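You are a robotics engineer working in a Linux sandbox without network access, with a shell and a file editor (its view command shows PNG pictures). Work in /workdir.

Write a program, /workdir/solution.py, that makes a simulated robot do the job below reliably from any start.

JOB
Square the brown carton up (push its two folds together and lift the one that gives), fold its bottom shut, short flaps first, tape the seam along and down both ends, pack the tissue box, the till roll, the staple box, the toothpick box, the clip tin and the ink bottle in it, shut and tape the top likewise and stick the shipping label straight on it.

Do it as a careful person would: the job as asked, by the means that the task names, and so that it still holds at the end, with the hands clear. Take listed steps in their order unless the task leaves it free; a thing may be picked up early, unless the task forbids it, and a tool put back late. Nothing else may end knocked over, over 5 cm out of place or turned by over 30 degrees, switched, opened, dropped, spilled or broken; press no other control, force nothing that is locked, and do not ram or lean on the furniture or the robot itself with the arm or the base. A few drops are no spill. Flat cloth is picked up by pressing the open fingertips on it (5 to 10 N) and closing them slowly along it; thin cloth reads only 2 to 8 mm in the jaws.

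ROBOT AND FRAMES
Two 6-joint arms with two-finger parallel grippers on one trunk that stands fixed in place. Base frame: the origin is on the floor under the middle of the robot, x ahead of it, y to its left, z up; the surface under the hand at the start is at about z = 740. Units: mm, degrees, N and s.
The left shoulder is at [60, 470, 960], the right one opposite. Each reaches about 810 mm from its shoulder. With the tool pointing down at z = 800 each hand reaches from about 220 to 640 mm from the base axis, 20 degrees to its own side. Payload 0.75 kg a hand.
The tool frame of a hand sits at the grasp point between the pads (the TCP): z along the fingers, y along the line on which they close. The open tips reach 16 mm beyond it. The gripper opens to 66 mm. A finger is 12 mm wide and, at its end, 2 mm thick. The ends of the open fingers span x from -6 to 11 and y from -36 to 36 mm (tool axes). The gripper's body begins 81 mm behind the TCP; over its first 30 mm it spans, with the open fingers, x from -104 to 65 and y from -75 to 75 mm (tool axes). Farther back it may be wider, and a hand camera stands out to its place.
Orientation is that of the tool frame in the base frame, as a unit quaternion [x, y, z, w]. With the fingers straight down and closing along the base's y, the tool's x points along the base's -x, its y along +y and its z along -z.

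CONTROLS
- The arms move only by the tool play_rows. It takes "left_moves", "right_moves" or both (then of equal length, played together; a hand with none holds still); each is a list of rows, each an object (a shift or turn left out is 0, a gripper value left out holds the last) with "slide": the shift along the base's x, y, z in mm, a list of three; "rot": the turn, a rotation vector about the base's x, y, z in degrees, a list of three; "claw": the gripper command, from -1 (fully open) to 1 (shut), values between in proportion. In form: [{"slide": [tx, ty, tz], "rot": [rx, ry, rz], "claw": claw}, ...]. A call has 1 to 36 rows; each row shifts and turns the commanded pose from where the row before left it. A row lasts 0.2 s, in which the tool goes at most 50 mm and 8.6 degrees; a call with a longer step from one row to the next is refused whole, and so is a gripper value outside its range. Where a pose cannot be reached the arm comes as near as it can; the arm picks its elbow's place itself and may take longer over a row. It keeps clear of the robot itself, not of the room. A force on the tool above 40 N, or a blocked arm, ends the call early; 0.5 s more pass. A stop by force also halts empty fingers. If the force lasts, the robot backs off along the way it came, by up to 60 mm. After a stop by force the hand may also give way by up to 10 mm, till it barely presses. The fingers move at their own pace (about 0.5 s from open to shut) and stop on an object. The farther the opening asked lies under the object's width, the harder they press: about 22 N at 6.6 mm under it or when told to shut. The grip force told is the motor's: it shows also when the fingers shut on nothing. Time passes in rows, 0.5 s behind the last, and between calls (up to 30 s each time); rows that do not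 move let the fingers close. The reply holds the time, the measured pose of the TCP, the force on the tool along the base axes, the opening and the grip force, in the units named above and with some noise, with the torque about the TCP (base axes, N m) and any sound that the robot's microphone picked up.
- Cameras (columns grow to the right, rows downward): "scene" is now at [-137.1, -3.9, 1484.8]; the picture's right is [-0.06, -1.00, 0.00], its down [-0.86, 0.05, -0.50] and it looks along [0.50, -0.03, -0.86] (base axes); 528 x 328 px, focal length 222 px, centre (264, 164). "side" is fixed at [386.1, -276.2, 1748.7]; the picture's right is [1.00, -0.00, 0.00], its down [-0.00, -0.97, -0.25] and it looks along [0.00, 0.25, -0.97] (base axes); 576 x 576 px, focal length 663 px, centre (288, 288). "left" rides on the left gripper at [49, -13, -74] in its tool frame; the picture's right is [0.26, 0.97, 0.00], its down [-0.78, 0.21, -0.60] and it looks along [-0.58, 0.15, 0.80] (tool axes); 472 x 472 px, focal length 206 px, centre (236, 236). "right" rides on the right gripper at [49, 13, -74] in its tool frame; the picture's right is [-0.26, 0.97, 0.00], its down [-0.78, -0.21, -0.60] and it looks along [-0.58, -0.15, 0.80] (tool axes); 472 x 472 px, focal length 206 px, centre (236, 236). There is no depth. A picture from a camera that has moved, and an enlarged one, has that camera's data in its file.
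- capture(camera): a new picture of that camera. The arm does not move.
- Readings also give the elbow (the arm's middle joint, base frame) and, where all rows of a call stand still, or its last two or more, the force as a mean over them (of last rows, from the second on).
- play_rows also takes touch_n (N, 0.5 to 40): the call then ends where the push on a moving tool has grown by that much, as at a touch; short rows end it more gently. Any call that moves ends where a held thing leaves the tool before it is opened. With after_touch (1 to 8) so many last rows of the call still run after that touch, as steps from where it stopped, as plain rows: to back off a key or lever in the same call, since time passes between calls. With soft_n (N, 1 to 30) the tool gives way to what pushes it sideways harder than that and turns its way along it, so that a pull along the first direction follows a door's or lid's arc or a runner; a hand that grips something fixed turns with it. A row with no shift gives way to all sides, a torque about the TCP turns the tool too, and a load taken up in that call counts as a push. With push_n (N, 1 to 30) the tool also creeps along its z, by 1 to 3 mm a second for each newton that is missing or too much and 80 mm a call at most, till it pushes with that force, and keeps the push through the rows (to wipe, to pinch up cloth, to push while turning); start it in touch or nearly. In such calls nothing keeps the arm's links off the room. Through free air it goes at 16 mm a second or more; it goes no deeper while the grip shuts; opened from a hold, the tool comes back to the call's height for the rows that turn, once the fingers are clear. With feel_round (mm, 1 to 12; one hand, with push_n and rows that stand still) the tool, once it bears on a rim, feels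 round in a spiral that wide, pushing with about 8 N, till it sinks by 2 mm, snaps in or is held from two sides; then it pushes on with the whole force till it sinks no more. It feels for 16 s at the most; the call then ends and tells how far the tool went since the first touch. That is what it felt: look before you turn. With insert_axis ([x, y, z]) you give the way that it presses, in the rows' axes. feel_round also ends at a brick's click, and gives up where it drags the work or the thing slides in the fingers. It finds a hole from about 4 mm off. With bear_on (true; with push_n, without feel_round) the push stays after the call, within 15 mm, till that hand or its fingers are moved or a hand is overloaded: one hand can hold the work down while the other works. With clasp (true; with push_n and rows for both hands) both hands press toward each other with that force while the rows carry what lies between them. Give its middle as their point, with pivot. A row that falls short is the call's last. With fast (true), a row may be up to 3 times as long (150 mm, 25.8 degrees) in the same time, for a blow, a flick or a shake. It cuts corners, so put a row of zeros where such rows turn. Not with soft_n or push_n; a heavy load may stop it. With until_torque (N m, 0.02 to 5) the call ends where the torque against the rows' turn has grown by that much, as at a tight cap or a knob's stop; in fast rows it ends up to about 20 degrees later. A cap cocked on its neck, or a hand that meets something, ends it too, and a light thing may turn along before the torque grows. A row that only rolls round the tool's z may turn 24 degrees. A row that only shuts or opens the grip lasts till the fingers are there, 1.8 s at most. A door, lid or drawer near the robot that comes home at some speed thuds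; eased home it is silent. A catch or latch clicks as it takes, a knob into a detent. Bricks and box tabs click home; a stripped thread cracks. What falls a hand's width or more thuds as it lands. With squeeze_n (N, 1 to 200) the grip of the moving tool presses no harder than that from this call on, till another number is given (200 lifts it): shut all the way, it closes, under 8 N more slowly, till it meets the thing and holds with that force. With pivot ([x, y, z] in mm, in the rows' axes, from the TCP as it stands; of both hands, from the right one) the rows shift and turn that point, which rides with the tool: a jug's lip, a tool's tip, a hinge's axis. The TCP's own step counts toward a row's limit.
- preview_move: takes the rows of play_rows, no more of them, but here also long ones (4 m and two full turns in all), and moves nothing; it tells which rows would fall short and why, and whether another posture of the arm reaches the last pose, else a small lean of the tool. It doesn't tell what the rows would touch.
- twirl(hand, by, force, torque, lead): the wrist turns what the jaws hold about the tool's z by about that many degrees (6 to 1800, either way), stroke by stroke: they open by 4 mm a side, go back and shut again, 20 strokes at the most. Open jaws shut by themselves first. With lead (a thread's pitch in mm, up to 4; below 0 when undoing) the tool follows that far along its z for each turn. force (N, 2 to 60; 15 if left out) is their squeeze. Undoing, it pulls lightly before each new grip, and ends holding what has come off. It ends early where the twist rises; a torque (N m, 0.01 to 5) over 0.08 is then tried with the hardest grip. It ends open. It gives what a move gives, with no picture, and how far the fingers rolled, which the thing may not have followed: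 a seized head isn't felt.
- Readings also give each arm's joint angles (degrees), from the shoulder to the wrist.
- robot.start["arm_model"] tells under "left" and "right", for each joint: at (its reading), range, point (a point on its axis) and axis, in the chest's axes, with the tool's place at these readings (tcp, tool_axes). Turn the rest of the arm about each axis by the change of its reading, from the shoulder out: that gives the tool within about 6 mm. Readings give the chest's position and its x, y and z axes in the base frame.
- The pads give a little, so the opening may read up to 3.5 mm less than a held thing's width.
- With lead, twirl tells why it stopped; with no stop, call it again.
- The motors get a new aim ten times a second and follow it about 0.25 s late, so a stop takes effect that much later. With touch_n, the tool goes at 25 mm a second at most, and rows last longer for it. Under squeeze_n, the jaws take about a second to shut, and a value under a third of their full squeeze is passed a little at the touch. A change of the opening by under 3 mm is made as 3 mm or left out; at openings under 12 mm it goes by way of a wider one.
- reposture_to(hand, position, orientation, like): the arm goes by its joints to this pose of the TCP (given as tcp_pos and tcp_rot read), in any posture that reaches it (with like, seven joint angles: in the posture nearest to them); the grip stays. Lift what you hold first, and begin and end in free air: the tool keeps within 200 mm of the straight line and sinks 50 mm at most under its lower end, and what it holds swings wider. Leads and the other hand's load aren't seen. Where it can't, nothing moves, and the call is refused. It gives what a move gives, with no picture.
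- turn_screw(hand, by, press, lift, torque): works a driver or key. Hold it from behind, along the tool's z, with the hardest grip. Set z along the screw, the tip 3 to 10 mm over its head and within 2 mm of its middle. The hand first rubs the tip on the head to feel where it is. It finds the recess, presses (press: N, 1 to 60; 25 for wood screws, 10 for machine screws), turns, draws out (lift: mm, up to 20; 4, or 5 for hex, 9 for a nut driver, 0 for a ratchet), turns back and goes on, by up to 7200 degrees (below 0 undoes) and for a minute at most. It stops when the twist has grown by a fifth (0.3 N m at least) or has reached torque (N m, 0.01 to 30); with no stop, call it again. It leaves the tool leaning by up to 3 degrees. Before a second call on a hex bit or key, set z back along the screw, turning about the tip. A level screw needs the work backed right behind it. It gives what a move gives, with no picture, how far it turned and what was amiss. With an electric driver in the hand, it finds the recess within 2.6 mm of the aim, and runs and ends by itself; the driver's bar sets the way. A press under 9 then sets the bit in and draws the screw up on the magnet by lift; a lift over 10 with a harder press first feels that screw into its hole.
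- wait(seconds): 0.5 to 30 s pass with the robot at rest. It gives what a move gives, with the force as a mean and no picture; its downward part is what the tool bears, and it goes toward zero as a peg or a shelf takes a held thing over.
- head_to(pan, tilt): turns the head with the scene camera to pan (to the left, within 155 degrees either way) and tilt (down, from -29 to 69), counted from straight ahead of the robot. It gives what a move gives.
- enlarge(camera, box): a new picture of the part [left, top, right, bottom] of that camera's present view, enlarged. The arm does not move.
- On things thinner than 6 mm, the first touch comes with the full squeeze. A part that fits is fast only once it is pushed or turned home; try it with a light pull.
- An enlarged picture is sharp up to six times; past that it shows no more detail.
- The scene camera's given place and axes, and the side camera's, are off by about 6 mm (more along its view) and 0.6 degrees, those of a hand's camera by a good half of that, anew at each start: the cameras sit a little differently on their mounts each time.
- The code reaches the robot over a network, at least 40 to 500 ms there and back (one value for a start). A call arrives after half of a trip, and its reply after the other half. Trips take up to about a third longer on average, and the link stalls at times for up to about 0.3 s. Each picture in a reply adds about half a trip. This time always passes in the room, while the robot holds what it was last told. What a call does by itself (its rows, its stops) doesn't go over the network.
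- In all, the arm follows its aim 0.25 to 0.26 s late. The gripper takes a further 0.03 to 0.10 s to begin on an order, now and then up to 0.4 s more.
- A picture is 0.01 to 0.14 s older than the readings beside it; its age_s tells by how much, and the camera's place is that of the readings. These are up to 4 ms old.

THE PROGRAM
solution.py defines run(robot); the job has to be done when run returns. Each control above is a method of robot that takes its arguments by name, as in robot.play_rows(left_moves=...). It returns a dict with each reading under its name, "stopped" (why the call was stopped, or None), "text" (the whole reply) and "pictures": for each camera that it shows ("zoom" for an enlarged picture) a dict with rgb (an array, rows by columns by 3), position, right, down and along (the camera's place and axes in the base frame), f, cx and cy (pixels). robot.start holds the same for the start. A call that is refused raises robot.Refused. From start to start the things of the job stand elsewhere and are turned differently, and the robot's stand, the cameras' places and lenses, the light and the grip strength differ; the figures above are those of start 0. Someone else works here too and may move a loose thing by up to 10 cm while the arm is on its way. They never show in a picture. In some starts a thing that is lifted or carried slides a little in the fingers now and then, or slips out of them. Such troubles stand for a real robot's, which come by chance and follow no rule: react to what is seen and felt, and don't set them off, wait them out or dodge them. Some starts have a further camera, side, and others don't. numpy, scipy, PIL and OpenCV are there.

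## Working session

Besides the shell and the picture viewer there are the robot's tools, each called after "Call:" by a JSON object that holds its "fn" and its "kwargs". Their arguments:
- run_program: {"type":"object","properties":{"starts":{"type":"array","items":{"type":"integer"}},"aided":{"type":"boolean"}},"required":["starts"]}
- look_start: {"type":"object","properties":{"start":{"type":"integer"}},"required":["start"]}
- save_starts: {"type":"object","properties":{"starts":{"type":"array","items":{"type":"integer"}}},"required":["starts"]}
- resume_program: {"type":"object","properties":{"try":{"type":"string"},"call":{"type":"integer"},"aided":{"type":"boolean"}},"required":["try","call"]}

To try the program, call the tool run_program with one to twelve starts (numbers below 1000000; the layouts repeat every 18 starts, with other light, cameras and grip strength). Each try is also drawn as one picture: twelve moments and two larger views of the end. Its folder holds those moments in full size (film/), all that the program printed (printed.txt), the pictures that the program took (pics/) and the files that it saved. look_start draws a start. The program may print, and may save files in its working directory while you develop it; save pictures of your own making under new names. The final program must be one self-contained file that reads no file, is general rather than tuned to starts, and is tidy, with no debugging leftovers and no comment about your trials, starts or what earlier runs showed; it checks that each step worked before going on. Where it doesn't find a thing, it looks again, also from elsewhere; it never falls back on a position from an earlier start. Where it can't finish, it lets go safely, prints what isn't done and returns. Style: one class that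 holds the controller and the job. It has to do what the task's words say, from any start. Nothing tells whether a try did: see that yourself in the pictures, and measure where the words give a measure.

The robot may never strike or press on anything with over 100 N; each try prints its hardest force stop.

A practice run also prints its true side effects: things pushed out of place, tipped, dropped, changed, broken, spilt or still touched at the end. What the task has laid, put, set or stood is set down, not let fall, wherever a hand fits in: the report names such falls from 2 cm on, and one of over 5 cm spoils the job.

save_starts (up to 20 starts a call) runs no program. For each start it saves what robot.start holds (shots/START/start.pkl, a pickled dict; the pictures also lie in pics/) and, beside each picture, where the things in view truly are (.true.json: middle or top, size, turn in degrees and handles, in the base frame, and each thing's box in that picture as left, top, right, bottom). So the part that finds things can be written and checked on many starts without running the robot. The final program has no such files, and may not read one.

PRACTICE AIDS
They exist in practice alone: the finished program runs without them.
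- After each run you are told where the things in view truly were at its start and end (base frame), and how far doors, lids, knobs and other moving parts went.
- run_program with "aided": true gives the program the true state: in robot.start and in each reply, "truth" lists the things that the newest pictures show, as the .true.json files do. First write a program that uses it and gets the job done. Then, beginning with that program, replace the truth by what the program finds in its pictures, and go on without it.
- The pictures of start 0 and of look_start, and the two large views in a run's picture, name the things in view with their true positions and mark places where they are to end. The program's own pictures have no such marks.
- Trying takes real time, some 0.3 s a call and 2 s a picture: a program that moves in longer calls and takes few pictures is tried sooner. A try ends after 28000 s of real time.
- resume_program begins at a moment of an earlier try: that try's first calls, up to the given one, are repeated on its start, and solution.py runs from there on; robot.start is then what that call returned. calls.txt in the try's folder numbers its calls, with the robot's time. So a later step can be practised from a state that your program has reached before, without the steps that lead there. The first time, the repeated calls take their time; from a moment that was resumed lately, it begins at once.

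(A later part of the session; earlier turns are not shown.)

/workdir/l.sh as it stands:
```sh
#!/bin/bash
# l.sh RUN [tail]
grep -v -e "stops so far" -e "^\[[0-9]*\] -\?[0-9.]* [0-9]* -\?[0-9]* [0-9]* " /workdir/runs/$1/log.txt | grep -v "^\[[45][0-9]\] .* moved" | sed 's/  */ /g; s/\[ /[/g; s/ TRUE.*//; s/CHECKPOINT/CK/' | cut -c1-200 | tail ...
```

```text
truly, at the start (base frame, mm): brown carton middle [462.0, -32.0, 742.0], turned -90.0 degrees; tissue box middle [451.0, 301.0, 768.0], turned -5.0 degrees; brown carton inside top [417.0, -31.0, 823.0], turned -90.0 degrees; till roll middle [438.0, 145.0, 776.0], turned -95.0 degrees; staple box middle [354.0, 308.0, 761.0], turned -5.0 degrees; toothpick box middle [341.0, 153.0, 763.0], turned -5.0 degrees; clip tin middle [348.0, 231.0, 762.0], turned -95.0 degrees; ink bottle middle [444.0, 223.0, 779.0], turned -95.0 degrees; shipping label middle [559.0, 213.0, 823.0], turned -95.0 degrees; brown carton front bottom flap middle [370.0, -31.0, 742.0], turned to 0.0 degrees (shut 90.0, open 0.0); brown carton left bottom flap middle [374.0, -6.0, 748.0], turned to 0.0 degrees (shut 90.0, open 0.0); brown carton back bottom flap middle [370.0, -191.0, 751.0], turned to 0.0 degrees (shut 90.0, open 0.0); brown carton left wall middle [462.0, -6.0, 748.0], turned to 2.0 degrees (shut 90.0, open 0.0); brown carton back wall middle [462.0, -191.0, 751.0], turned to 178.0 degrees (shut 90.0, open 0.0); goods board middle [479.0, 220.0, 744.0], turned -95.0 degrees; brown carton left top flap middle [549.0, -7.0, 748.0], turned to 0.0 degrees (shut 90.0, open 0.0)
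truly, at the end (base frame, mm): brown carton middle [284.0, -150.0, 871.0], turned -87.0 degrees; tissue box middle [451.0, 301.0, 768.0], turned -5.0 degrees; brown carton inside top [366.0, -145.0, 916.0], turned -87.0 degrees; till roll middle [438.0, 145.0, 776.0], turned -95.0 degrees; staple box middle [354.0, 308.0, 761.0], turned -5.0 degrees; toothpick box middle [341.0, 153.0, 763.0], turned -5.0 degrees; clip tin middle [348.0, 231.0, 762.0], turned -95.0 degrees; ink bottle middle [444.0, 223.0, 779.0], turned -95.0 degrees; shipping label middle [559.0, 213.0, 823.0], turned -95.0 degrees; brown carton right bottom flap middle [370.0, -212.0, 920.0], turned to 87.3 degrees (shut 90.0, open 0.0); red tape gun middle [498.0, -374.0, 777.0], turned -2.0 degrees; tape gun board middle [500.0, -378.0, 744.0], turned -92.0 degrees; brown carton right top flap middle [372.0, -253.0, 784.0], turned to 0.1 degrees (shut 90.0, open 0.0); brown carton front bottom flap middle [312.0, -148.0, 952.0], turned to 43.4 degrees (shut 90.0, open 0.0); brown carton back bottom flap middle [419.0, -144.0, 951.0], turned to 44.3 degrees (shut 90.0, open 0.0)
truly, parts that move: brown carton front bottom flap turns from 90 (shut) to 0 (open) degrees: 0 at the start, -1.5 to 89.7 on the way, 43.4 at the end; brown carton left bottom flap turns from 90 (shut) to 0 (open) degrees: 0 at the start, -0.1 to 96 on the way, 87.2 at the end; brown carton back bottom flap turns from 90 (shut) to 0 (open) degrees: 0 at the start, -6.7 to 90.3 on the way, 44.3 at the end; brown carton left wall turns from 90 (shut) to 0 (open) degrees: 2 at the start, 2 to 134.5 on the way, 89.2 at the end; brown carton back wall turns from 90 (shut) to 0 (open) degrees: 178 at the start, 45.5 to 178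 on the way, 90.8 at the end; brown carton left top flap turns from 90 (shut) to 0 (open) degrees: 0 at the start, 0 to 0 on the way, 0 at the end; brown carton front top flap turns from 90 (shut) to 0 (open) degrees: 0 at the start, 0 to 0 on the way, 0 at the end; brown carton right bottom flap turns from 90 (shut) to 0 (open) degrees: -0 at the start, -0.2 to 100.3 on the way, 87.3 at the end

start 43: the program ran to its end; ended at 341 s after 213 calls; force stops 0; side effects: none; picture: runs/152_start43/film.png
truly, at the start (base frame, mm): brown carton middle [503.0, -136.0, 742.0], turned -98.0 degrees; tissue box middle [421.0, 195.0, 768.0], turned 68.0 degrees; brown carton inside top [458.0, -129.0, 823.0], turned -98.0 degrees; till roll middle [565.0, 136.0, 776.0], turned -22.0 degrees; staple box middle [384.0, 105.0, 761.0], turned 68.0 degrees; toothpick box middle [529.0, 46.0, 763.0], turned 68.0 degrees; clip tin middle [456.0, 76.0, 762.0], turned -22.0 degrees; ink bottle middle [493.0, 166.0, 779.0], turned -22.0 degrees; shipping label middle [536.0, 272.0, 823.0], turned -22.0 degrees; brown carton left bottom flap middle [419.0, -99.0, 748.0], turned to 0.0 degrees (shut 90.0, open 0.0); brown carton front bottom flap middle [412.0, -123.0, 742.0], turned to 0.0 degrees (shut 90.0, open 0.0); brown carton back bottom flap middle [390.0, -282.0, 751.0], turned to 0.0 degrees (shut 90.0, open 0.0); brown carton left wall middle [506.0, -111.0, 748.0], turned to 2.0 degrees (shut 90.0, open 0.0); goods board middle [506.0, 198.0, 744.0], turned -22.0 degrees; brown carton back wall middle [481.0, -294.0, 751.0], turned to 178.0 degrees (shut 90.0, open 0.0); label feeder middle [546.0, 296.0, 785.0], turned -22.0 degrees
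truly, at the end (base frame, mm): brown carton middle [281.0, -205.0, 871.0], turned -91.0 degrees; tissue box middle [421.0, 195.0, 768.0], turned 68.0 degrees; brown carton inside top [363.0, -207.0, 916.0], turned -91.0 degrees; till roll middle [565.0, 136.0, 776.0], turned -22.0 degrees; staple box middle [384.0, 105.0, 761.0], turned 68.0 degrees; toothpick box middle [529.0, 46.0, 763.0], turned 68.0 degrees; clip tin middle [456.0, 76.0, 762.0], turned -22.0 degrees; ink bottle middle [493.0, 166.0, 779.0], turned -22.0 degrees; shipping label middle [536.0, 272.0, 823.0], turned -22.0 degrees; brown carton right wall middle [361.0, -315.0, 871.0], turned to 89.3 degrees (shut 90.0, open 0.0); brown carton right bottom flap middle [362.0, -274.0, 920.0], turned to 87.2 degrees (shut 90.0, open 0.0); red tape gun middle [466.0, -515.0, 777.0], turned -10.0 degrees; tape gun board middle [466.0, -519.0, 744.0], turned -100.0 degrees; brown carton front bottom flap middle [309.0, -206.0, 952.0], turned to 43.0 degrees (shut 90.0, open 0.0); brown carton right top flap middle [361.0, -315.0, 784.0], turned to -0.0 degrees (shut 90.0, open 0.0); brown carton back bottom flap middle [417.0, -210.0, 951.0], turned to 44.0 degrees (shut 90.0, open 0.0)
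truly, parts that move: brown carton left bottom flap turns from 90 (shut) to 0 (open) degrees: 0 at the start, -0.5 to 92.4 on the way, 87.1 at the end; brown carton front bottom flap turns from 90 (shut) to 0 (open) degrees: 0 at the start, -2 to 90.2 on the way, 43 at the end; brown carton back bottom flap turns from 90 (shut) to 0 (open) degrees: 0 at the start, -6.7 to 90.3 on the way, 44 at the end; brown carton left wall turns from 90 (shut) to 0 (open) degrees: 2 at the start, 2 to 135 on the way, 89.3 at the end; brown carton back wall turns from 90 (shut) to 0 (open) degrees: 178 at the start, 45 to 178 on the way, 90.7 at the end; brown carton right bottom flap turns from 90 (shut) to 0 (open) degrees: -0 at the start, -0 to 101 on the way, 87.2 at the end; brown carton left top flap turns from 90 (shut) to 0 (open) degrees: 0 at the start, 0 to 0 on the way, 0 at the end; brown carton front top flap turns from 90 (shut) to 0 (open) degrees: 0 at the start, -1.6 to 5.2 on the way, 0 at the end

start 44: the program ran to its end; ended at 342 s after 203 calls; force stops 0; side effects: none; picture: runs/152_start44/film.png
truly, at the start (base frame, mm): brown carton middle [491.0, -125.0, 742.0], turned -94.0 degrees; tissue box middle [524.0, 239.0, 768.0], turned -23.0 degrees; brown carton inside top [447.0, -123.0, 823.0], turned -94.0 degrees; till roll middle [465.0, 95.0, 776.0], turned -113.0 degrees; staple box middle [435.0, 276.0, 761.0], turned -23.0 degrees; toothpick box middle [375.0, 132.0, 763.0], turned -23.0 degrees; clip tin middle [405.0, 204.0, 762.0], turned -113.0 degrees; ink bottle middle [495.0, 167.0, 779.0], turned -113.0 degrees; shipping label middle [601.0, 123.0, 823.0], turned -113.0 degrees; brown carton left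 bottom flap middle [406.0, -95.0, 748.0], turned to 0.0 degrees (shut 90.0, open 0.0); brown carton front bottom flap middle [400.0, -120.0, 742.0], turned to 0.0 degrees (shut 90.0, open 0.0); brown carton left wall middle [493.0, -100.0, 748.0], turned to 2.0 degrees (shut 90.0, open 0.0); brown carton back bottom flap middle [390.0, -279.0, 751.0], turned to 0.0 degrees (shut 90.0, open 0.0); brown carton back wall middle [481.0, -285.0, 751.0], turned to 178.0 degrees (shut 90.0, open 0.0); brown carton left top flap middle [580.0, -106.0, 748.0], turned to 0.0 degrees (shut 90.0, open 0.0); brown carton front top flap middle [582.0, -131.0, 742.0], turned to 0.0 degrees (shut 90.0, open 0.0)
truly, at the end (base frame, mm): brown carton middle [266.0, -206.0, 871.0], turned -90.0 degrees; tissue box middle [524.0, 239.0, 768.0], turned -23.0 degrees; brown carton inside top [348.0, -206.0, 916.0], turned -90.0 degrees; till roll middle [465.0, 95.0, 776.0], turned -113.0 degrees; staple box middle [435.0, 276.0, 761.0], turned -23.0 degrees; toothpick box middle [375.0, 132.0, 763.0], turned -23.0 degrees; clip tin middle [405.0, 204.0, 762.0], turned -113.0 degrees; ink bottle middle [495.0, 167.0, 779.0], turned -113.0 degrees; shipping label middle [601.0, 123.0, 823.0], turned -113.0 degrees; brown carton right wall middle [348.0, -313.0, 871.0], turned to 89.7 degrees (shut 90.0, open 0.0); brown carton right bottom flap middle [348.0, -273.0, 921.0], turned to 86.8 degrees (shut 90.0, open 0.0); red tape gun middle [419.0, -492.0, 777.0], turned -7.0 degrees; tape gun board middle [420.0, -496.0, 744.0], turned -97.0 degrees; brown carton front bottom flap middle [294.0, -206.0, 952.0], turned to 42.9 degrees (shut 90.0, open 0.0); brown carton right top flap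 middle [347.0, -313.0, 784.0], turned to 0.0 degrees (shut 90.0, open 0.0); brown carton back bottom flap middle [402.0, -207.0, 952.0], turned to 43.7 degrees (shut 90.0, open 0.0)
truly, parts that move: brown carton left bottom flap turns from 90 (shut) to 0 (open) degrees: 0 at the start, -0.2 to 95.8 on the way, 86.7 at the end; brown carton front bottom flap turns from 90 (shut) to 0 (open) degrees: 0 at the start, -1.9 to 90.2 on the way, 42.9 at the end; brown carton left wall turns from 90 (shut) to 0 (open) degrees: 2 at the start, 2 to 135 on the way, 89.7 at the end; brown carton back bottom flap turns from 90 (shut) to 0 (open) degrees: 0 at the start, -7.6 to 90.2 on the way, 43.7 at the end; brown carton back wall turns from 90 (shut) to 0 (open) degrees: 178 at the start, 45 to 178 on the way, 90.3 at the end; brown carton left top flap turns from 90 (shut) to 0 (open) degrees: 0 at the start, 0 to 0 on the way, 0 at the end; brown carton front top flap turns from 90 (shut) to 0 (open) degrees: 0 at the start, 0 to 0 on the way, 0 at the end; brown carton right bottom flap turns from 90 (shut) to 0 (open) degrees: -0 at the start, -0 to 103.6 on the way, 86.8 at the end

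start 50: the program ran to its end; ended at 418 s after 213 calls; force stops 0; side effects: none; picture: runs/152_start50/film.png
truly, at the start (base frame, mm): brown carton middle [451.0, -82.0, 742.0], turned -97.0 degrees; tissue box middle [400.0, 284.0, 768.0], turned 33.0 degrees; brown carton inside top [406.0, -76.0, 823.0], turned -97.0 degrees; till roll middle [484.0, 153.0, 776.0], turned -57.0 degrees; staple box middle [319.0, 232.0, 761.0], turned 33.0 degrees; toothpick box middle [402.0, 101.0, 763.0], turned 33.0 degrees; clip tin middle [360.0, 166.0, 762.0], turned -57.0 degrees; ink bottle middle [442.0, 219.0, 779.0], turned -57.0 degrees; shipping label middle [539.0, 280.0, 823.0], turned -57.0 degrees; goods board middle [472.0, 237.0, 744.0], turned -57.0 degrees; brown carton left bottom flap middle [367.0, -46.0, 748.0], turned to 0.0 degrees (shut 90.0, open 0.0); brown carton front bottom flap middle [360.0, -70.0, 742.0], turned to 0.0 degrees (shut 90.0, open 0.0); label feeder middle [561.0, 294.0, 785.0], turned -57.0 degrees; brown carton back bottom flap middle [339.0, -229.0, 751.0], turned to 0.0 degrees (shut 90.0, open 0.0); brown carton left wall middle [454.0, -57.0, 748.0], turned to 2.0 degrees (shut 90.0, open 0.0); brown carton back wall middle [430.0, -241.0, 751.0], turned to 178.0 degrees (shut 90.0, open 0.0)
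truly, at the end (base frame, mm): brown carton middle [274.0, -200.0, 871.0], turned -89.0 degrees; tissue box middle [400.0, 284.0, 768.0], turned 33.0 degrees; brown carton inside top [355.0, -198.0, 916.0], turned -89.0 degrees; till roll middle [484.0, 153.0, 776.0], turned -57.0 degrees; staple box middle [319.0, 232.0, 761.0], turned 33.0 degrees; toothpick box middle [402.0, 101.0, 763.0], turned 33.0 degrees; clip tin middle [360.0, 166.0, 762.0], turned -57.0 degrees; ink bottle middle [442.0, 219.0, 779.0], turned -57.0 degrees; shipping label middle [539.0, 280.0, 823.0], turned -57.0 degrees; brown carton right wall middle [357.0, -306.0, 871.0], turned to 89.5 degrees (shut 90.0, open 0.0); brown carton right bottom flap middle [357.0, -265.0, 920.0], turned to 87.0 degrees (shut 90.0, open 0.0); red tape gun middle [428.0, -468.0, 777.0], turned -18.0 degrees; tape gun board middle [428.0, -472.0, 744.0], turned -108.0 degrees; brown carton front bottom flap middle [302.0, -199.0, 951.0], turned to 43.9 degrees (shut 90.0, open 0.0); brown carton right top flap middle [357.0, -306.0, 784.0], turned to -0.0 degrees (shut 90.0, open 0.0); brown carton back bottom flap middle [409.0, -199.0, 951.0], turned to 44.7 degrees (shut 90.0, open 0.0)
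truly, parts that move: brown carton left bottom flap turns from 90 (shut) to 0 (open) degrees: 0 at the start, -0.3 to 96.9 on the way, 87 at the end; brown carton front bottom flap turns from 90 (shut) to 0 (open) degrees: 0 at the start, -1.5 to 90.3 on the way, 43.9 at the end; brown carton back bottom flap turns from 90 (shut) to 0 (open) degrees: 0 at the start, -8 to 90.3 on the way, 44.7 at the end; brown carton left wall turns from 90 (shut) to 0 (open) degrees: 2 at the start, 2 to 135 on the way, 89.6 at the end; brown carton back wall turns from 90 (shut) to 0 (open) degrees: 178 at the start, 45 to 178 on the way, 90.4 at the end; brown carton right bottom flap turns from 90 (shut) to 0 (open) degrees: -0 at the start, -0 to 102.6 on the way, 87 at the end; brown carton left top flap turns from 90 (shut) to 0 (open) degrees: 0 at the start, 0 to 0 on the way, 0 at the end; brown carton front top flap turns from 90 (shut) to 0 (open) degrees: 0 at the start, -1.7 to 3.7 on the way, -0.4 at the end

start 68: the program ran to its end; ended at 383 s after 212 calls; force stops 0; side effects: none; picture: runs/152_start68/film.png
truly, at the start (base frame, mm): brown carton middle [451.0, -82.0, 742.0], turned -97.0 degrees; tissue box middle [400.0, 284.0, 768.0], turned 33.0 degrees; brown carton inside top [406.0, -76.0, 823.0], turned -97.0 degrees; till roll middle [484.0, 153.0, 776.0], turned -57.0 degrees; staple box middle [319.0, 232.0, 761.0], turned 33.0 degrees; toothpick box middle [402.0, 101.0, 763.0], turned 33.0 degrees; clip tin middle [361.0, 166.0, 762.0], turned -57.0 degrees; ink bottle middle [442.0, 218.0, 779.0], turned -57.0 degrees; shipping label middle [539.0, 280.0, 823.0], turned -57.0 degrees; brown carton left bottom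 flap middle [367.0, -46.0, 748.0], turned to 0.0 degrees (shut 90.0, open 0.0); brown carton front bottom flap middle [360.0, -70.0, 742.0], turned to 0.0 degrees (shut 90.0, open 0.0); brown carton left wall middle [454.0, -57.0, 748.0], turned to 2.0 degrees (shut 90.0, open 0.0); brown carton back bottom flap middle [339.0, -229.0, 751.0], turned to 0.0 degrees (shut 90.0, open 0.0); goods board middle [472.0, 237.0, 744.0], turned -57.0 degrees; brown carton back wall middle [430.0, -241.0, 751.0], turned to 178.0 degrees (shut 90.0, open 0.0); label feeder middle [561.0, 294.0, 785.0], turned -57.0 degrees
truly, at the end (base frame, mm): brown carton middle [277.0, -201.0, 871.0], turned -89.0 degrees; tissue box middle [400.0, 284.0, 768.0], turned 33.0 degrees; brown carton inside top [359.0, -199.0, 916.0], turned -89.0 degrees; till roll middle [484.0, 153.0, 776.0], turned -57.0 degrees; staple box middle [319.0, 232.0, 761.0], turned 33.0 degrees; toothpick box middle [402.0, 101.0, 763.0], turned 33.0 degrees; clip tin middle [361.0, 166.0, 762.0], turned -57.0 degrees; ink bottle middle [442.0, 218.0, 779.0], turned -57.0 degrees; shipping label middle [539.0, 280.0, 823.0], turned -57.0 degrees; brown carton right wall middle [361.0, -307.0, 871.0], turned to 89.5 degrees (shut 90.0, open 0.0); brown carton right bottom flap middle [360.0, -266.0, 920.0], turned to 87.0 degrees (shut 90.0, open 0.0); red tape gun middle [428.0, -468.0, 777.0], turned -18.0 degrees; tape gun board middle [428.0, -472.0, 744.0], turned -108.0 degrees; brown carton front bottom flap middle [305.0, -200.0, 951.0], turned to 43.9 degrees (shut 90.0, open 0.0); brown carton right top flap middle [361.0, -307.0, 784.0], turned to 0.0 degrees (shut 90.0, open 0.0); brown carton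 back bottom flap middle [412.0, -199.0, 951.0], turned to 44.5 degrees (shut 90.0, open 0.0)
truly, parts that move: brown carton left bottom flap turns from 90 (shut) to 0 (open) degrees: 0 at the start, -0.1 to 100.7 on the way, 87 at the end; brown carton front bottom flap turns from 90 (shut) to 0 (open) degrees: 0 at the start, -1.5 to 90.3 on the way, 43.9 at the end; brown carton left wall turns from 90 (shut) to 0 (open) degrees: 2 at the start, 2 to 135 on the way, 89.5 at the end; brown carton back bottom flap turns from 90 (shut) to 0 (open) degrees: 0 at the start, -8.2 to 90.3 on the way, 44.5 at the end; brown carton back wall turns from 90 (shut) to 0 (open) degrees: 178 at the start, 45 to 178 on the way, 90.5 at the end; brown carton right bottom flap turns from 90 (shut) to 0 (open) degrees: -0 at the start, -0 to 103.7 on the way, 87 at the end; brown carton left top flap turns from 90 (shut) to 0 (open) degrees: 0 at the start, 0 to 0 on the way, 0 at the end; brown carton front top flap turns from 90 (shut) to 0 (open) degrees: 0 at the start, -2.3 to 1.5 on the way, -0.5 at the end

start 75: the program ran to its end; ended at 354 s after 209 calls; force stops 0; side effects: none; picture: runs/152_start75/film.png
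truly, at the start (base frame, mm): brown carton middle [462.0, -32.0, 742.0], turned -90.0 degrees; tissue box middle [451.0, 301.0, 768.0], turned -5.0 degrees; brown carton inside top [417.0, -31.0, 823.0], turned -90.0 degrees; till roll middle [438.0, 145.0, 776.0], turned -95.0 degrees; staple box middle [354.0, 308.0, 761.0], turned -5.0 degrees; toothpick box middle [341.0, 153.0, 763.0], turned -5.0 degrees; clip tin middle [348.0, 231.0, 762.0], turned -95.0 degrees; ink bottle middle [444.0, 223.0, 779.0], turned -95.0 degrees; shipping label middle [559.0, 213.0, 823.0], turned -95.0 degrees; goods board middle [479.0, 220.0, 744.0], turned -95.0 degrees; label feeder middle [585.0, 211.0, 785.0], turned -95.0 degrees; brown carton front bottom flap middle [370.0, -31.0, 742.0], turned to 0.0 degrees (shut 90.0, open 0.0); brown carton left bottom flap middle [374.0, -6.0, 748.0], turned to 0.0 degrees (shut 90.0, open 0.0); brown carton back bottom flap middle [370.0, -191.0, 751.0], turned to 0.0 degrees (shut 90.0, open 0.0); brown carton left wall middle [462.0, -6.0, 748.0], turned to 2.0 degrees (shut 90.0, open 0.0); brown carton back wall middle [462.0, -191.0, 751.0], turned to 178.0 degrees (shut 90.0, open 0.0)
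truly, at the end (base frame, mm): brown carton middle [265.0, -143.0, 871.0], turned -95.0 degrees; tissue box middle [451.0, 301.0, 768.0], turned -5.0 degrees; brown carton inside top [346.0, -151.0, 916.0], turned -95.0 degrees; till roll middle [438.0, 145.0, 776.0], turned -95.0 degrees; staple box middle [354.0, 308.0, 761.0], turned -5.0 degrees; toothpick box middle [341.0, 153.0, 763.0], turned -5.0 degrees; clip tin middle [348.0, 231.0, 762.0], turned -95.0 degrees; ink bottle middle [444.0, 223.0, 779.0], turned -95.0 degrees; shipping label middle [559.0, 213.0, 823.0], turned -95.0 degrees; brown carton right wall middle [336.0, -258.0, 871.0], turned to 89.1 degrees (shut 90.0, open 0.0); brown carton right bottom flap middle [340.0, -218.0, 920.0], turned to 87.5 degrees (shut 90.0, open 0.0); red tape gun middle [498.0, -374.0, 777.0], turned -2.0 degrees; brown carton right top flap middle [336.0, -258.0, 784.0], turned to 0.0 degrees (shut 90.0, open 0.0); tape gun board middle [500.0, -378.0, 744.0], turned -92.0 degrees; brown carton back bottom flap middle [399.0, -158.0, 951.0], turned to 44.6 degrees (shut 90.0, open 0.0); brown carton front bottom flap middle [292.0, -146.0, 952.0], turned to 43.4 degrees (shut 90.0, open 0.0)
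truly, parts that move: brown carton front bottom flap turns from 90 (shut) to 0 (open) degrees: 0 at the start, -1.5 to 89.9 on the way, 43.4 at the end; brown carton left bottom flap turns from 90 (shut) to 0 (open) degrees: 0 at the start, 0 to 97.1 on the way, 87.4 at the end; brown carton back bottom flap turns from 90 (shut) to 0 (open) degrees: 0 at the start, -6.6 to 90.3 on the way, 44.6 at the end; brown carton left wall turns from 90 (shut) to 0 (open) degrees: 2 at the start, 2 to 135 on the way, 89.1 at the end; brown carton back wall turns from 90 (shut) to 0 (open) degrees: 178 at the start, 45 to 178 on the way, 90.9 at the end; brown carton left top flap turns from 90 (shut) to 0 (open) degrees: 0 at the start, 0 to 0 on the way, -0 at the end; brown carton front top flap turns from 90 (shut) to 0 (open) degrees: 0 at the start, -4 to 0 on the way, -0.3 at the end; brown carton right bottom flap turns from 90 (shut) to 0 (open) degrees: -0 at the start, -0 to 103.1 on the way, 87.5 at the end

start 82: the program ran to its end; ended at 518 s after 294 calls; force stops 1, the hardest at 40 N; side effects: none; picture: runs/152_start82/film.png
truly, at the start (base frame, mm): tissue box middle [453.0, 236.0, 768.0], turned 7.0 degrees; brown carton inside top [436.0, -119.0, 823.0], turned -101.0 degrees; till roll middle [473.0, 81.0, 776.0], turned -83.0 degrees; staple box middle [357.0, 224.0, 761.0], turned 7.0 degrees; toothpick box middle [377.0, 69.0, 763.0], turned 7.0 degrees; clip tin middle [367.0, 146.0, 762.0], turned -83.0 degrees; ink bottle middle [463.0, 159.0, 779.0], turned -83.0 degrees; shipping label middle [577.0, 173.0, 823.0], turned -83.0 degrees; goods board middle [498.0, 163.0, 744.0], turned -83.0 degrees; brown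 carton left bottom flap middle [399.0, -87.0, 748.0], turned to 0.0 degrees (shut 90.0, open 0.0); brown carton front bottom flap middle [390.0, -110.0, 742.0], turned to 0.0 degrees (shut 90.0, open 0.0); label feeder middle [603.0, 176.0, 785.0], turned -83.0 degrees; brown carton left wall middle [484.0, -103.0, 748.0], turned to 2.0 degrees (shut 90.0, open 0.0); brown carton back bottom flap middle [359.0, -267.0, 751.0], turned to 0.0 degrees (shut 90.0, open 0.0); brown carton back wall middle [449.0, -285.0, 751.0], turned to 178.0 degrees (shut 90.0, open 0.0); brown carton left top flap middle [570.0, -120.0, 748.0], turned to 0.0 degrees (shut 90.0, open 0.0)
truly, at the end (base frame, mm): brown carton middle [276.0, -200.0, 871.0], turned -85.0 degrees; tissue box middle [453.0, 236.0, 768.0], turned 7.0 degrees; brown carton inside top [357.0, -192.0, 916.0], turned -85.0 degrees; till roll middle [471.0, 90.0, 771.0], turned -44.0 degrees; staple box middle [357.0, 224.0, 761.0], turned 7.0 degrees; toothpick box middle [377.0, 69.0, 763.0], turned 7.0 degrees; clip tin middle [367.0, 146.0, 762.0], turned -83.0 degrees; ink bottle middle [463.0, 159.0, 779.0], turned -83.0 degrees; shipping label middle [577.0, 173.0, 823.0], turned -83.0 degrees; brown carton right wall middle [368.0, -300.0, 871.0], turned to 89.2 degrees (shut 90.0, open 0.0); brown carton right bottom flap middle [364.0, -259.0, 920.0], turned to 87.4 degrees (shut 90.0, open 0.0); red tape gun middle [440.0, -475.0, 777.0], turned -10.0 degrees; tape gun board middle [444.0, -477.0, 744.0], turned -100.0 degrees; brown carton front bottom flap middle [304.0, -197.0, 952.0], turned to 43.5 degrees (shut 90.0, open 0.0); brown carton right top flap middle [368.0, -299.0, 784.0], turned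 to 0.2 degrees (shut 90.0, open 0.0); brown carton back bottom flap middle [411.0, -189.0, 951.0], turned to 44.3 degrees (shut 90.0, open 0.0)
truly, parts that move: brown carton left bottom flap turns from 90 (shut) to 0 (open) degrees: 0 at the start, -0.3 to 100.4 on the way, 87.3 at the end; brown carton front bottom flap turns from 90 (shut) to 0 (open) degrees: 0 at the start, -1.5 to 90.1 on the way, 43.5 at the end; brown carton left wall turns from 90 (shut) to 0 (open) degrees: 2 at the start, 2 to 135 on the way, 89.2 at the end; brown carton back bottom flap turns from 90 (shut) to 0 (open) degrees: 0 at the start, -6.4 to 90.3 on the way, 44.3 at the end; brown carton back wall turns from 90 (shut) to 0 (open) degrees: 178 at the start, 45 to 178 on the way, 90.8 at the end; brown carton left top flap turns from 90 (shut) to 0 (open) degrees: 0 at the start, -0.6 to 0 on the way, -0.6 at the end; brown carton back top flap turns from 90 (shut) to 0 (open) degrees: 0 at the start, -1.4 to 4.6 on the way, 1.5 at the end; brown carton right bottom flap turns from 90 (shut) to 0 (open) degrees: -0 at the start, -0.1 to 102.6 on the way, 87.4 at the end

start 48: the program ran to its end; ended at 427 s after 208 calls; force stops 0; side effects: none; picture: runs/152_start48/film.png
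truly, at the start (base frame, mm): tissue box middle [419.0, 191.0, 768.0], turned 7.0 degrees; brown carton inside top [461.0, -133.0, 823.0], turned -83.0 degrees; till roll middle [437.0, 36.0, 776.0], turned -83.0 degrees; staple box middle [322.0, 180.0, 761.0], turned 7.0 degrees; toothpick box middle [340.0, 25.0, 763.0], turned 7.0 degrees; clip tin middle [331.0, 103.0, 762.0], turned -83.0 degrees; ink bottle middle [428.0, 114.0, 779.0], turned -83.0 degrees; shipping label middle [542.0, 127.0, 823.0], turned -83.0 degrees; brown carton left bottom flap middle [416.0, -113.0, 748.0], turned to 0.0 degrees (shut 90.0, open 0.0); brown carton front bottom flap middle [415.0, -139.0, 742.0], turned to 0.0 degrees (shut 90.0, open 0.0); brown carton left wall middle [502.0, -103.0, 748.0], turned to 2.0 degrees (shut 90.0, open 0.0); brown carton back bottom flap middle [433.0, -298.0, 751.0], turned to 0.0 degrees (shut 90.0, open 0.0); brown carton back wall middle [524.0, -287.0, 751.0], turned to 178.0 degrees (shut 90.0, open 0.0); brown carton left top flap middle [589.0, -93.0, 748.0], turned to 0.0 degrees (shut 90.0, open 0.0); brown carton front top flap middle [596.0, -118.0, 742.0], turned to 0.0 degrees (shut 90.0, open 0.0); goods board middle [462.0, 118.0, 744.0], turned -83.0 degrees
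truly, at the end (base frame, mm): brown carton middle [288.0, -196.0, 871.0], turned -89.0 degrees; tissue box middle [419.0, 191.0, 768.0], turned 7.0 degrees; brown carton inside top [370.0, -195.0, 916.0], turned -89.0 degrees; till roll middle [437.0, 36.0, 776.0], turned -83.0 degrees; staple box middle [322.0, 180.0, 761.0], turned 7.0 degrees; toothpick box middle [340.0, 25.0, 763.0], turned 7.0 degrees; clip tin middle [331.0, 103.0, 762.0], turned -83.0 degrees; ink bottle middle [428.0, 114.0, 779.0], turned -83.0 degrees; shipping label middle [542.0, 127.0, 823.0], turned -83.0 degrees; brown carton right wall middle [373.0, -302.0, 871.0], turned to 89.3 degrees (shut 90.0, open 0.0); brown carton right bottom flap middle [372.0, -262.0, 920.0], turned to 87.3 degrees (shut 90.0, open 0.0); red tape gun middle [494.0, -504.0, 777.0], turned -3.0 degrees; brown carton front bottom flap middle [317.0, -196.0, 951.0], turned to 44.0 degrees (shut 90.0, open 0.0); tape gun board middle [495.0, -507.0, 744.0], turned -93.0 degrees; brown carton right top flap middle [373.0, -302.0, 784.0], turned to -0.1 degrees (shut 90.0, open 0.0); brown carton back bottom flap middle [423.0, -195.0, 951.0], turned to 45.0 degrees (shut 90.0, open 0.0)
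truly, parts that move: brown carton left bottom flap turns from 90 (shut) to 0 (open) degrees: 0 at the start, 0 to 98.9 on the way, 87.2 at the end; brown carton front bottom flap turns from 90 (shut) to 0 (open) degrees: 0 at the start, -1.5 to 89.1 on the way, 44 at the end; brown carton left wall turns from 90 (shut) to 0 (open) degrees: 2 at the start, 2 to 135 on the way, 89.3 at the end; brown carton back bottom flap turns from 90 (shut) to 0 (open) degrees: 0 at the start, -7.3 to 90.2 on the way, 45 at the end; brown carton back wall turns from 90 (shut) to 0 (open) degrees: 178 at the start, 45 to 178 on the way, 90.7 at the end; brown carton left top flap turns from 90 (shut) to 0 (open) degrees: 0 at the start, -0.1 to 0 on the way, -0.1 at the end; brown carton front top flap turns from 90 (shut) to 0 (open) degrees: 0 at the start, -3.5 to 0 on the way, -0.1 at the end; brown carton right bottom flap turns from 90 (shut) to 0 (open) degrees: -0 at the start, -0.4 to 99.9 on the way, 87.3 at the end

start 73: the program ran to its end; ended at 824 s after 354 calls; force stops 0; side effects: none; picture: runs/152_start73/film.png
truly, at the start (base frame, mm): tissue box middle [415.0, 258.0, 768.0], turned 2.0 degrees; brown carton inside top [443.0, -63.0, 823.0], turned -111.0 degrees; till roll middle [421.0, 102.0, 776.0], turned -88.0 degrees; staple box middle [319.0, 254.0, 761.0], turned 2.0 degrees; toothpick box middle [325.0, 98.0, 763.0], turned 2.0 degrees; clip tin middle [322.0, 176.0, 762.0], turned -88.0 degrees; ink bottle middle [418.0, 180.0, 779.0], turned -88.0 degrees; shipping label middle [533.0, 184.0, 823.0], turned -88.0 degrees; brown carton back bottom flap middle [341.0, -195.0, 751.0], turned to 0.0 degrees (shut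 90.0, open 0.0); brown carton back wall middle [426.0, -228.0, 751.0], turned to 178.0 degrees (shut 90.0, open 0.0); brown carton front bottom flap middle [400.0, -46.0, 742.0], turned to 0.0 degrees (shut 90.0, open 0.0); brown carton left bottom flap middle [413.0, -24.0, 748.0], turned to 0.0 degrees (shut 90.0, open 0.0); brown carton left wall middle [494.0, -56.0, 748.0], turned to 2.0 degrees (shut 90.0, open 0.0); brown carton back top flap middle [511.0, -262.0, 751.0], turned to 0.0 degrees (shut 90.0, open 0.0); goods board middle [453.0, 181.0, 744.0], turned -88.0 degrees; brown carton front top flap middle [570.0, -113.0, 742.0], turned to 0.0 degrees (shut 90.0, open 0.0)
truly, at the end (base frame, mm): brown carton middle [303.0, -207.0, 871.0], turned -92.0 degrees; tissue box middle [415.0, 258.0, 768.0], turned 2.0 degrees; till roll middle [425.0, 110.0, 776.0], turned -91.0 degrees; staple box middle [319.0, 254.0, 761.0], turned 2.0 degrees; toothpick box middle [323.0, 113.0, 763.0], turned 27.0 degrees; clip tin middle [322.0, 176.0, 762.0], turned -88.0 degrees; ink bottle middle [418.0, 180.0, 779.0], turned -88.0 degrees; shipping label middle [533.0, 184.0, 823.0], turned -88.0 degrees; brown carton right wall middle [382.0, -316.0, 871.0], turned to 89.9 degrees (shut 90.0, open 0.0); brown carton right bottom flap middle [383.0, -276.0, 921.0], turned to 86.6 degrees (shut 90.0, open 0.0); brown carton front bottom flap middle [331.0, -208.0, 952.0], turned to 42.8 degrees (shut 90.0, open 0.0); red tape gun middle [512.0, -481.0, 777.0], turned 2.0 degrees; brown carton right top flap middle [382.0, -316.0, 784.0], turned to 0.0 degrees (shut 90.0, open 0.0); brown carton back bottom flap middle [439.0, -211.0, 951.0], turned to 43.8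 degrees (shut 90.0, open 0.0); tape gun board middle [514.0, -484.0, 744.0], turned -88.0 degrees; brown carton back wall middle [467.0, -212.0, 871.0], turned to 90.1 degrees (shut 90.0, open 0.0)
truly, parts that move: brown carton back bottom flap turns from 90 (shut) to 0 (open) degrees: 0 at the start, -7.6 to 90.1 on the way, 43.8 at the end; brown carton back wall turns from 90 (shut) to 0 (open) degrees: 178 at the start, 45 to 178 on the way, 90.1 at the end; brown carton front bottom flap turns from 90 (shut) to 0 (open) degrees: 0 at the start, -1.4 to 89.3 on the way, 42.8 at the end; brown carton left bottom flap turns from 90 (shut) to 0 (open) degrees: 0 at the start, -0.8 to 97.2 on the way, 86.5 at the end; brown carton left wall turns from 90 (shut) to 0 (open) degrees: 2 at the start, 2 to 135 on the way, 89.9 at the end; brown carton back top flap turns from 90 (shut) to 0 (open) degrees: 0 at the start, 0 to 1.6 on the way, 0.7 at the end; brown carton front top flap turns from 90 (shut) to 0 (open) degrees: 0 at the start, 0 to 0.1 on the way, 0.1 at the end; brown carton right bottom flap turns from 90 (shut) to 0 (open) degrees: -0 at the start, -0 to 107.4 on the way, 86.6 at the end
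```

```bash
cd /workdir && for d in runs/152_*; do echo "${d#*start}: $(grep -h "^prise" $d/log.txt | tr '\n' ';')"; done; ./l.sh 152_start307 400; echo; ./l.sh 152_start82 400 | head -32
```

```text
304: prise room 20.0 [ 354 -204  -89];prise 1.3 True ground 2.9 dent 10;
306: prise room 11.3 [ 395  -85 -103];prise 1.3 True ground 2.6 dent 8;
307: prise room 14.3 [ 365 -120  -98];prise 1.3 True ground 1.3 dent 9;
309: prise room 4.0 [329 -32 -90];prise 1.3 True ground 1.8 dent 11;
43: prise room 17.1 [ 381 -106  -98];prise 1.3 True ground 2.6 dent 9;
44: prise room 14.8 [384 -83 -88];prise 1.3 True ground 2.4 dent 11;
48: prise room 3.7 [ 347 -154  -92];prise 1.3 True ground 5.3 dent 10;
50: prise room 21.3 [ 389 -100  -54];prise 1.3 True ground 2.6 dent 9;
68: prise room 13.4 [504 -74 -80];prise 1.3 True ground 1.2 dent 9;
73: prise room 14.3 [ 370 -115  -99];prise 1.3 True ground 2.9 dent 8;
75: prise room 5.1 [323 -35 -89];prise 1.3 True ground 1.5 dent 11;
82: prise room -2.1 [ 489 -108  -75];prise 1.3 True ground 7.3 dent 7;prise room 3.7 [ 488 -107  -73];prise 2.2 True ground 5.2 dent 6;
views 21 flat [480.3 -75.8 -111.6]
CK 66 square_up t=90
prise room 14.3 [365 -120 -98]
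[100] box L [359 -172 -98 40 0 0 0 0] q=0.65x2 off [5 26 0 38] err [-3 3 0 1 0 0 0 0] dz -3
prise 1.3 True ground 1.3 dent 9
[110] th=135 span=148 | l e=[0 -1 -2] r=1 f=[2 -1 2] op=24 | r e=[1 1 4] r=1 f=[-4 0 -4] op=24
[121] box L [390 -187 -97 77 0 0 0 0] q=0.66x4 off [-8 8 1 -1] err [-4 3 0 0 0 0 0 0] dz -0
 [126] STOP stopped in row 2 (right hand): the held thing left the tool; the commanded pose is now the measured one
[126] RESYNC left [-0. 0.3 -0.4 0.3 0.1 0. ]
[126] RESYNC right [-0.1 -0.4 -0.4 0.2 -0. -0.7]
[128] release | r e=[0 1 6] r=1 f=[-3 -2 -1] op=2
[133] box U [382 -188 -75 69 -1 0 1 0] q=0.65x2 off [2 12 0 -8] err [-2 3 0 0 -1 0 1 0] dz -1
CK 133 shut t=221
[140] release | r e=[-2 -1 -1] r=1 f=[-1 -1 1] op=3
[145] box U [383 -205 -73 87 0 1 0 21] q=0.61 off [3 -5 2 -3] err [-3 3 0 0 0 1 0 0] dz -1
[152] release | r e=[0 1 0] r=0 f=[1 0 -4] op=3
[157] box U [373 -197 -73 88 0 23 0 22] q=0.58 off [-7 3 2 -2] err [-3 2 0 0 0 1 0 1] dz -1
[164] box U [372 -187 -72 88 -1 107 -1 93] q=0.63 off [-2 10 1 1] err [-3 3 0 0 0 1 0 0] dz -1
[176] box U [373 -193 -76 89 64 87 16 87] q=0.52x12 off [1 -6 -4 1] err [2 2 0 1 3 0 2 -2] dz -5
[178] box U [358 -195 -81 89 60 87 18 83] q=0.60x6 off [-15 -2 -5 0] err [-4 3 0 0 -1 -1 0 -6] dz -1
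[178] release | l e=[1 1 -2] r=0 f=[6 -2 -3] op=3
[185] box U [365 -70 -126 89 37 84 4 86] q=0.51x32 off [7 125 -45 0] err [-2 3 -1 0 37 0 -1 86] dz -3
[188] box U [365 -69 -127 90 37 84 4 87] q=0.49x2 off [0 1 0 0] err [-2 4 -1 0 5 -1 -1 1] dz -3
[192] release | r e=[0 2 -2] r=0 f=[0 0 1] op=3
[197] box U [382 -201 -84 89 33 84 3 85] q=0.67 off [2 4 0 -1] err [-4 3 0 0 2 0 0 -1] dz -1
[204] release | l e=[3 -1 -3] r=1 f=[1 3 -2] op=3
[210] box U [412 -166 -105 90 38 86 4 88] q=0.61x16 off [30 34 -20 0] err [-3 3 0 0 5 2 1 88] dz -1
[216] release | r e=[0 2 -1] r=0 f=[-2 -1 1] op=3
[229] release | l e=[0 3 0] r=1 f=[1 3 -1] op=3
[235] box U [405 -179 -101 90 35 85 4 88] q=0.62x16 off [24 24 -17 0] err [-4 3 0 0 3 0 0 88] dz -1
[242] release | r e=[3 1 -2] r=1 f=[-3 -1 2] op=3
[247] box U [385 -203 -84 90 33 85 4 85] q=0.68 off [5 2 0 0] err [-4 3 0 0 1 1 0 -1] dz -1
[255] release | l e=[0 2 -2] r=1 f=[1 2 -3] op=3
[261] box U [409 -171 -104 90 41 85 4 86] q=0.64x16 off [25 32 -19 0] err [-4 3 0 0 8 1 0 86] dz -1
[267] release | r e=[3 1 -2] r=1 f=[-1 0 2] op=3
[272] box U [384 -201 -84 90 33 85 4 85] q=0.69 off [4 4 0 0] err [-3 3 0 0 2 1 0 0] dz -1
[280] release | l e=[-1 0 -5] r=1 f=[2 1 -2] op=3
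[286] box U [416 -169 -103 90 37 86 4 88] q=0.60x16 off [32 32 -19 0] err [-3 3 0 0 5 2 0 88] dz -1
CRASH RuntimeError('the flaps do not stay folded') [('shut', 1653)]

views 21 flat [482.7 -134.1 -102. ]
CK 68 square_up t=89
[79] box L [509 -190 -80 2 0 0 0 0] q=0.65 off [-4 -10 -10 0] err [1 -6 -1 0 0 0 0 0] dz 0
[88] box L [513 -189 -78 2 0 0 0 0] q=0.65 off [1 -3 -7 1] err [2 -6 0 0 0 0 0 0] dz 0
[97] box L [511 -188 -78 2 0 0 0 0] q=0.65 off [-1 -3 -7 0] err [1 -7 -1 0 0 0 0 0] dz -0
[106] box L [514 -188 -76 2 0 0 0 0] q=0.65 off [1 -3 -6 1] err [1 -7 -1 0 0 0 0 0] dz -1
[115] box L [512 -186 -75 2 0 0 0 0] q=0.66 off [-2 0 -5 -1] err [1 -7 -1 0 0 0 0 0] dz -0
[124] box L [510 -185 -75 2 0 0 0 0] q=0.66 off [-1 -1 -4 0] err [1 -6 -1 0 0 0 0 0] dz -0
prise room -2.1 [489 -108 -75]
 [143] STOP stopped in row 5 (left hand): the force on the tool passed its limit at 40 N (the readings are from after the 
[143] RESYNC left [-1. 2. -0.7 -0.6 0.4 0.2]
[143] RESYNC right [0.1 0.2 -0.8 -1.9 0.8 -0.3]
[148] box L [508 -169 -76 42 0 0 0 0] q=0.63x2 off [-3 16 -1 40] err [2 -7 -1 1 0 0 0 0] dz 1
prise 1.3 True ground 7.3 dent 7
[158] th=135 span=139 | l e=[0 -2 2] r=0 f=[5 1 -2] op=24 | r e=[-11 -3 0] r=1 f=[1 1 1] op=24
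[169] box L [476 -153 -84 2 0 0 0 0] q=0.66x8 off [-11 55 -9 -76] err [3 -6 -1 0 0 0 0 0] dz -1
prise room 3.7 [488 -107 -73]
[202] box L [504 -158 -73 45 0 0 0 0] q=0.57x2 off [-7 25 0 42] err [3 -6 -1 0 0 0 0 0] dz -1
prise 2.2 True ground 5.2 dent 6
[212] th=135 span=152 | l e=[0 -3 -1] r=0 f=[6 0 -1] op=24 | r e=[4 2 6] r=1 f=[-2 -2 1] op=24
 [228] STOP stopped in row 2 (right hand): the held thing left the tool; the commanded pose is now the measured one
[228] RESYNC left [0.1 0.2 -0.6 -0.1 0.3 0.4]
[228] RESYNC right [-0.4 -0.4 0.2 -0.1 0.5 -0.6]
[230] release | r e=[-1 1 5] r=1 f=[-1 -1 -3] op=3
[235] box U [381 -192 -74 71 -1 0 1 0] q=0.65x2 off [1 8 1 -7] err [4 -5 -1 0 -1 0 1 0] dz -1
CK 235 shut t=404
[242] release | r e=[-1 -1 2] r=0 f=[2 3 -5] op=3
[247] box U [391 -201 -68 83 -1 1 1 22] q=0.62 off [11 -1 7 -7] err [3 -5 -1 0 0 1 0 1] dz -1
[254] release | r e=[0 2 0] r=0 f=[2 0 -5] op=3
[259] box U [372 -195 -71 86 -2 23 0 22] q=0.62 off [-8 5 4 -4] err [4 -5 0 0 0 1 0 1] dz -1
[262] box U [372 -194 -71 86 -2 23 0 22] q=0.60 off [0 0 0 -4] err [4 -5 -1 0 -1 1 1 1] dz -1
[266] box U [371 -189 -71 88 -2 105 0 100] q=0.65 off [-1 5 0 2] err [3 -5 0 0 0 2 0 0] dz -1
```

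```bash
cd /workdir && ./l.sh 152_start73 400
```

```text
views 20 flat [479.9 -76.4 -111.7]
CK 67 square_up t=92
prise room 14.3 [370 -115 -99]
[99] box L [365 -168 -99 40 0 0 0 0] q=0.66x2 off [7 27 0 39] err [-3 2 0 0 0 0 0 0] dz -2
prise 1.3 True ground 2.9 dent 8
[109] th=135 span=150 | l e=[-5 6 -5] r=1 f=[2 -2 3] op=24 | r e=[-2 3 7] r=1 f=[-5 1 -5] op=24
[120] box L [387 -189 -100 78 0 0 0 0] q=0.67x4 off [-10 7 -1 0] err [-5 3 0 0 0 0 0 0] dz -0
 [125] STOP stopped in row 1 (right hand): the held thing left the tool; the commanded pose is now the measured one
[125] RESYNC left [-0.1 0.2 -0.4 0.2 0.2 -0.1]
[125] RESYNC right [0.2 -0.5 0. 0.4 0.5 -0.2]
[127] release | r e=[0 0 5] r=1 f=[-2 -1 -1] op=2
[132] box U [384 -197 -75 75 -1 0 1 0] q=0.69x2 off [4 3 0 -3] err [-3 2 0 0 -1 0 0 0] dz -1
CK 132 shut t=226
[140] release | r e=[-1 -3 -3] r=1 f=[-2 -2 3] op=3
[145] box U [389 -207 -71 84 -1 1 0 21] q=0.64 off [9 -7 4 -6] err [-4 2 0 0 0 1 0 1] dz -1
[152] release | r e=[1 -2 -1] r=0 f=[2 0 -4] op=3
[157] box U [375 -198 -73 87 -1 24 0 21] q=0.59 off [-5 2 2 -3] err [-3 2 0 0 0 1 0 0] dz -1
[164] box U [374 -191 -72 87 -1 108 -2 95] q=0.65 off [-1 8 1 1] err [-4 3 0 0 0 1 -1 0] dz -1
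[177] box U [373 -197 -80 91 68 89 16 89] q=0.57x6 off [1 -7 -7 2] err [1 1 0 1 5 1 2 0] dz -5
[179] box U [359 -200 -84 90 61 89 20 84] q=0.57x6 off [-14 -2 -4 0] err [-5 2 0 0 0 1 0 -4] dz -2
[179] release | l e=[0 -2 -2] r=0 f=[6 0 -3] op=4
[192] box U [291 -167 -68 87 32 89 8 83] q=0.40x160 off [-68 32 16 -3] err [-112 -157 37 -3 32 89 8 83] dz -3
[215] box U [291 -174 -68 90 33 90 8 83] q=0.42x20 off [0 -7 0 3] err [-107 -150 49 0 0 4 1 -1] dz -5
[246] box U [290 -178 -68 89 17 91 4 84] q=0.43x180 off [-1 -4 0 -1] err [8 -119 -37 -1 17 91 4 84] dz -5
[269] box U [290 -164 -68 80 19 90 4 82] q=0.42x20 off [0 14 0 -9] err [-107 -140 49 -10 -14 4 -3 -2] dz -5
[291] box U [285 -156 -69 79 20 91 4 82] q=0.41x20 off [-5 7 -1 -1] err [-112 -132 48 -12 -13 4 -3 -3] dz -5
[296] box U [371 -12 -102 75 23 88 6 82] q=0.44x6 off [86 144 -33 -4] err [-27 12 15 -16 -10 2 -1 -2] dz -5
[296] MOVED carton
[301] box U [402 -24 -117 90 39 88 7 85] q=0.49x4 off [31 -11 -16 15] err [4 0 0 -1 6 2 0 1] dz -5
[301] MOVED carton
[313] box U [392 -20 -116 90 37 87 8 85] q=0.48x32 off [-10 4 2 -1] err [5 0 -2 0 37 87 8 85] dz -3
[318] box U [392 -19 -116 91 41 90 7 87] q=0.50x2 off [-1 0 -1 2] err [4 1 -1 0 10 3 0 4] dz -5
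[322] release | r e=[1 -1 2] r=1 f=[-2 -2 3] op=3
[338] box U [386 -204 -88 91 58 88 19 85] q=0.65x6 off [1 -2 -4 0] err [-4 2 0 0 -3 -1 -1 -2] dz -3
[340] box U [380 -206 -91 91 59 89 29 85] q=0.69x6 off [-5 -2 -3 0] err [-4 2 0 0 -1 0 0 -2] dz -1
[342] box U [379 -207 -92 91 60 89 44 85] q=0.69x6 off [-1 -2 -1 -1] err [-4 2 0 0 0 0 1 -2] dz -1
[344] box U [379 -208 -91 90 59 88 59 85] q=0.68x6 off [0 -1 0 -1] err [-4 2 0 0 -1 0 0 -3] dz -1
[344] release | l e=[5 1 -1] r=0 f=[4 0 -2] op=3
[353] box U [381 -207 -92 90 43 88 44 86] q=0.68x16 off [3 1 -1 0] err [-4 2 0 0 1 1 1 86] dz -1
ALL DONE
```

```bash
cd /workdir && ls runs/152_start82/pics | tr '\n' ' ' | cut -c1-1500; ls runs/152_start82/film; grep -n "" runs/152_start82/calls.txt | sed -n '138,172p' | cut -c1-110
```

```text
000_left.json 000_left.png 000_right.json 000_right.png 000_scene.json 000_scene.png 000_side.json 000_side.png 003_scene.json 003_scene.png 004_zoom.json 004_zoom.png 007_left.json 007_left.png 008_left.json 008_left.png 010_left.json 010_left.png 013_left.json 013_left.png 015_left.json 015_left.png 018_left.json 018_left.png 020_left.json 020_left.png 023_left.json 023_left.png 025_left.json 025_left.png 027_left.json 027_left.png 030_left.json 030_left.png 035_right.json 035_right.png 036_right.json 036_right.png 038_right.json 038_right.png 041_right.json 041_right.png 043_right.json 043_right.png 046_right.json 046_right.png 050_right.json 050_right.png 052_right.json 052_right.png 055_right.json 055_right.png 057_right.json 057_right.png 060_right.json 060_right.png 065_zoom.json 065_zoom.png 066_zoom.json 066_zoom.png 067_zoom.json 067_zoom.png 068_zoom.json 068_zoom.png 070_zoom.json 070_zoom.png 071_zoom.json 071_zoom.png 072_zoom.json 072_zoom.png 073_zoom.json 073_zoom.png 074_zoom.json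 074_zoom.png 075_zoom.json 075_zoom.png 076_zoom.json 076_zoom.png 077_zoom.json 077_zoom.png 078_zoom.json 078_zoom.png 079_zoom.json 079_zoom.png 080_zoom.json 080_zoom.png 081_zoom.json 081_zoom.png 082_zoom.json 082_zoom.png 083_zoom.json 083_zoom.png 088_zoom.json 088_zoom.png 096_zoom.json 096_zoom.png 100_zoom.json 100_zoom.png 107_zoom.json 107_zoom.png 110_zoom.json 110_zoom.png 118_zoom.json 118_zoom.png 121_zoom.json 121_zoom.png 128_zoom.json 128_zoom.png 132_zoom.json 
00_0s.png
01_25s.png
02_48s.png
03_76s.png
04_107s.png
05_135s.png
06_158s.png
07_205s.png
08_256s.png
09_343s.png
10_432s.png
11_518s.png
138:138 208.2 s play_rows
139:139 209.0 s play_rows
140:140 210.5 s play_rows
141:141 211.6 s play_rows
142:142 212.7 s play_rows
143:143 214.3 s play_rows
144:144 216.3 s play_rows
145:145 218.4 s play_rows
146:146 220.0 s play_rows
147:147 221.9 s play_rows
148:148 222.0 s enlarge
149:149 228.6 s play_rows
150:150 229.9 s play_rows
151:151 231.4 s play_rows
152:152 232.8 s play_rows
153:153 234.1 s play_rows
154:154 235.4 s play_rows
155:155 236.9 s play_rows
156:156 238.6 s play_rows
157:157 240.4 s play_rows
158:158 241.6 s play_rows
159:159 242.8 s play_rows
160:160 244.5 s play_rows
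161:161 246.1 s play_rows
162:162 247.9 s play_rows
163:163 250.1 s play_rows
164:164 251.6 s play_rows
165:165 254.1 s play_rows
166:166 255.7 s play_rows
167:167 260.2 s play_rows
168:168 264.4 s play_rows
169:169 264.6 s enlarge
170:170 290.5 s play_rows
171:171 294.1 s play_rows
172:172 294.3 s enlarge
```

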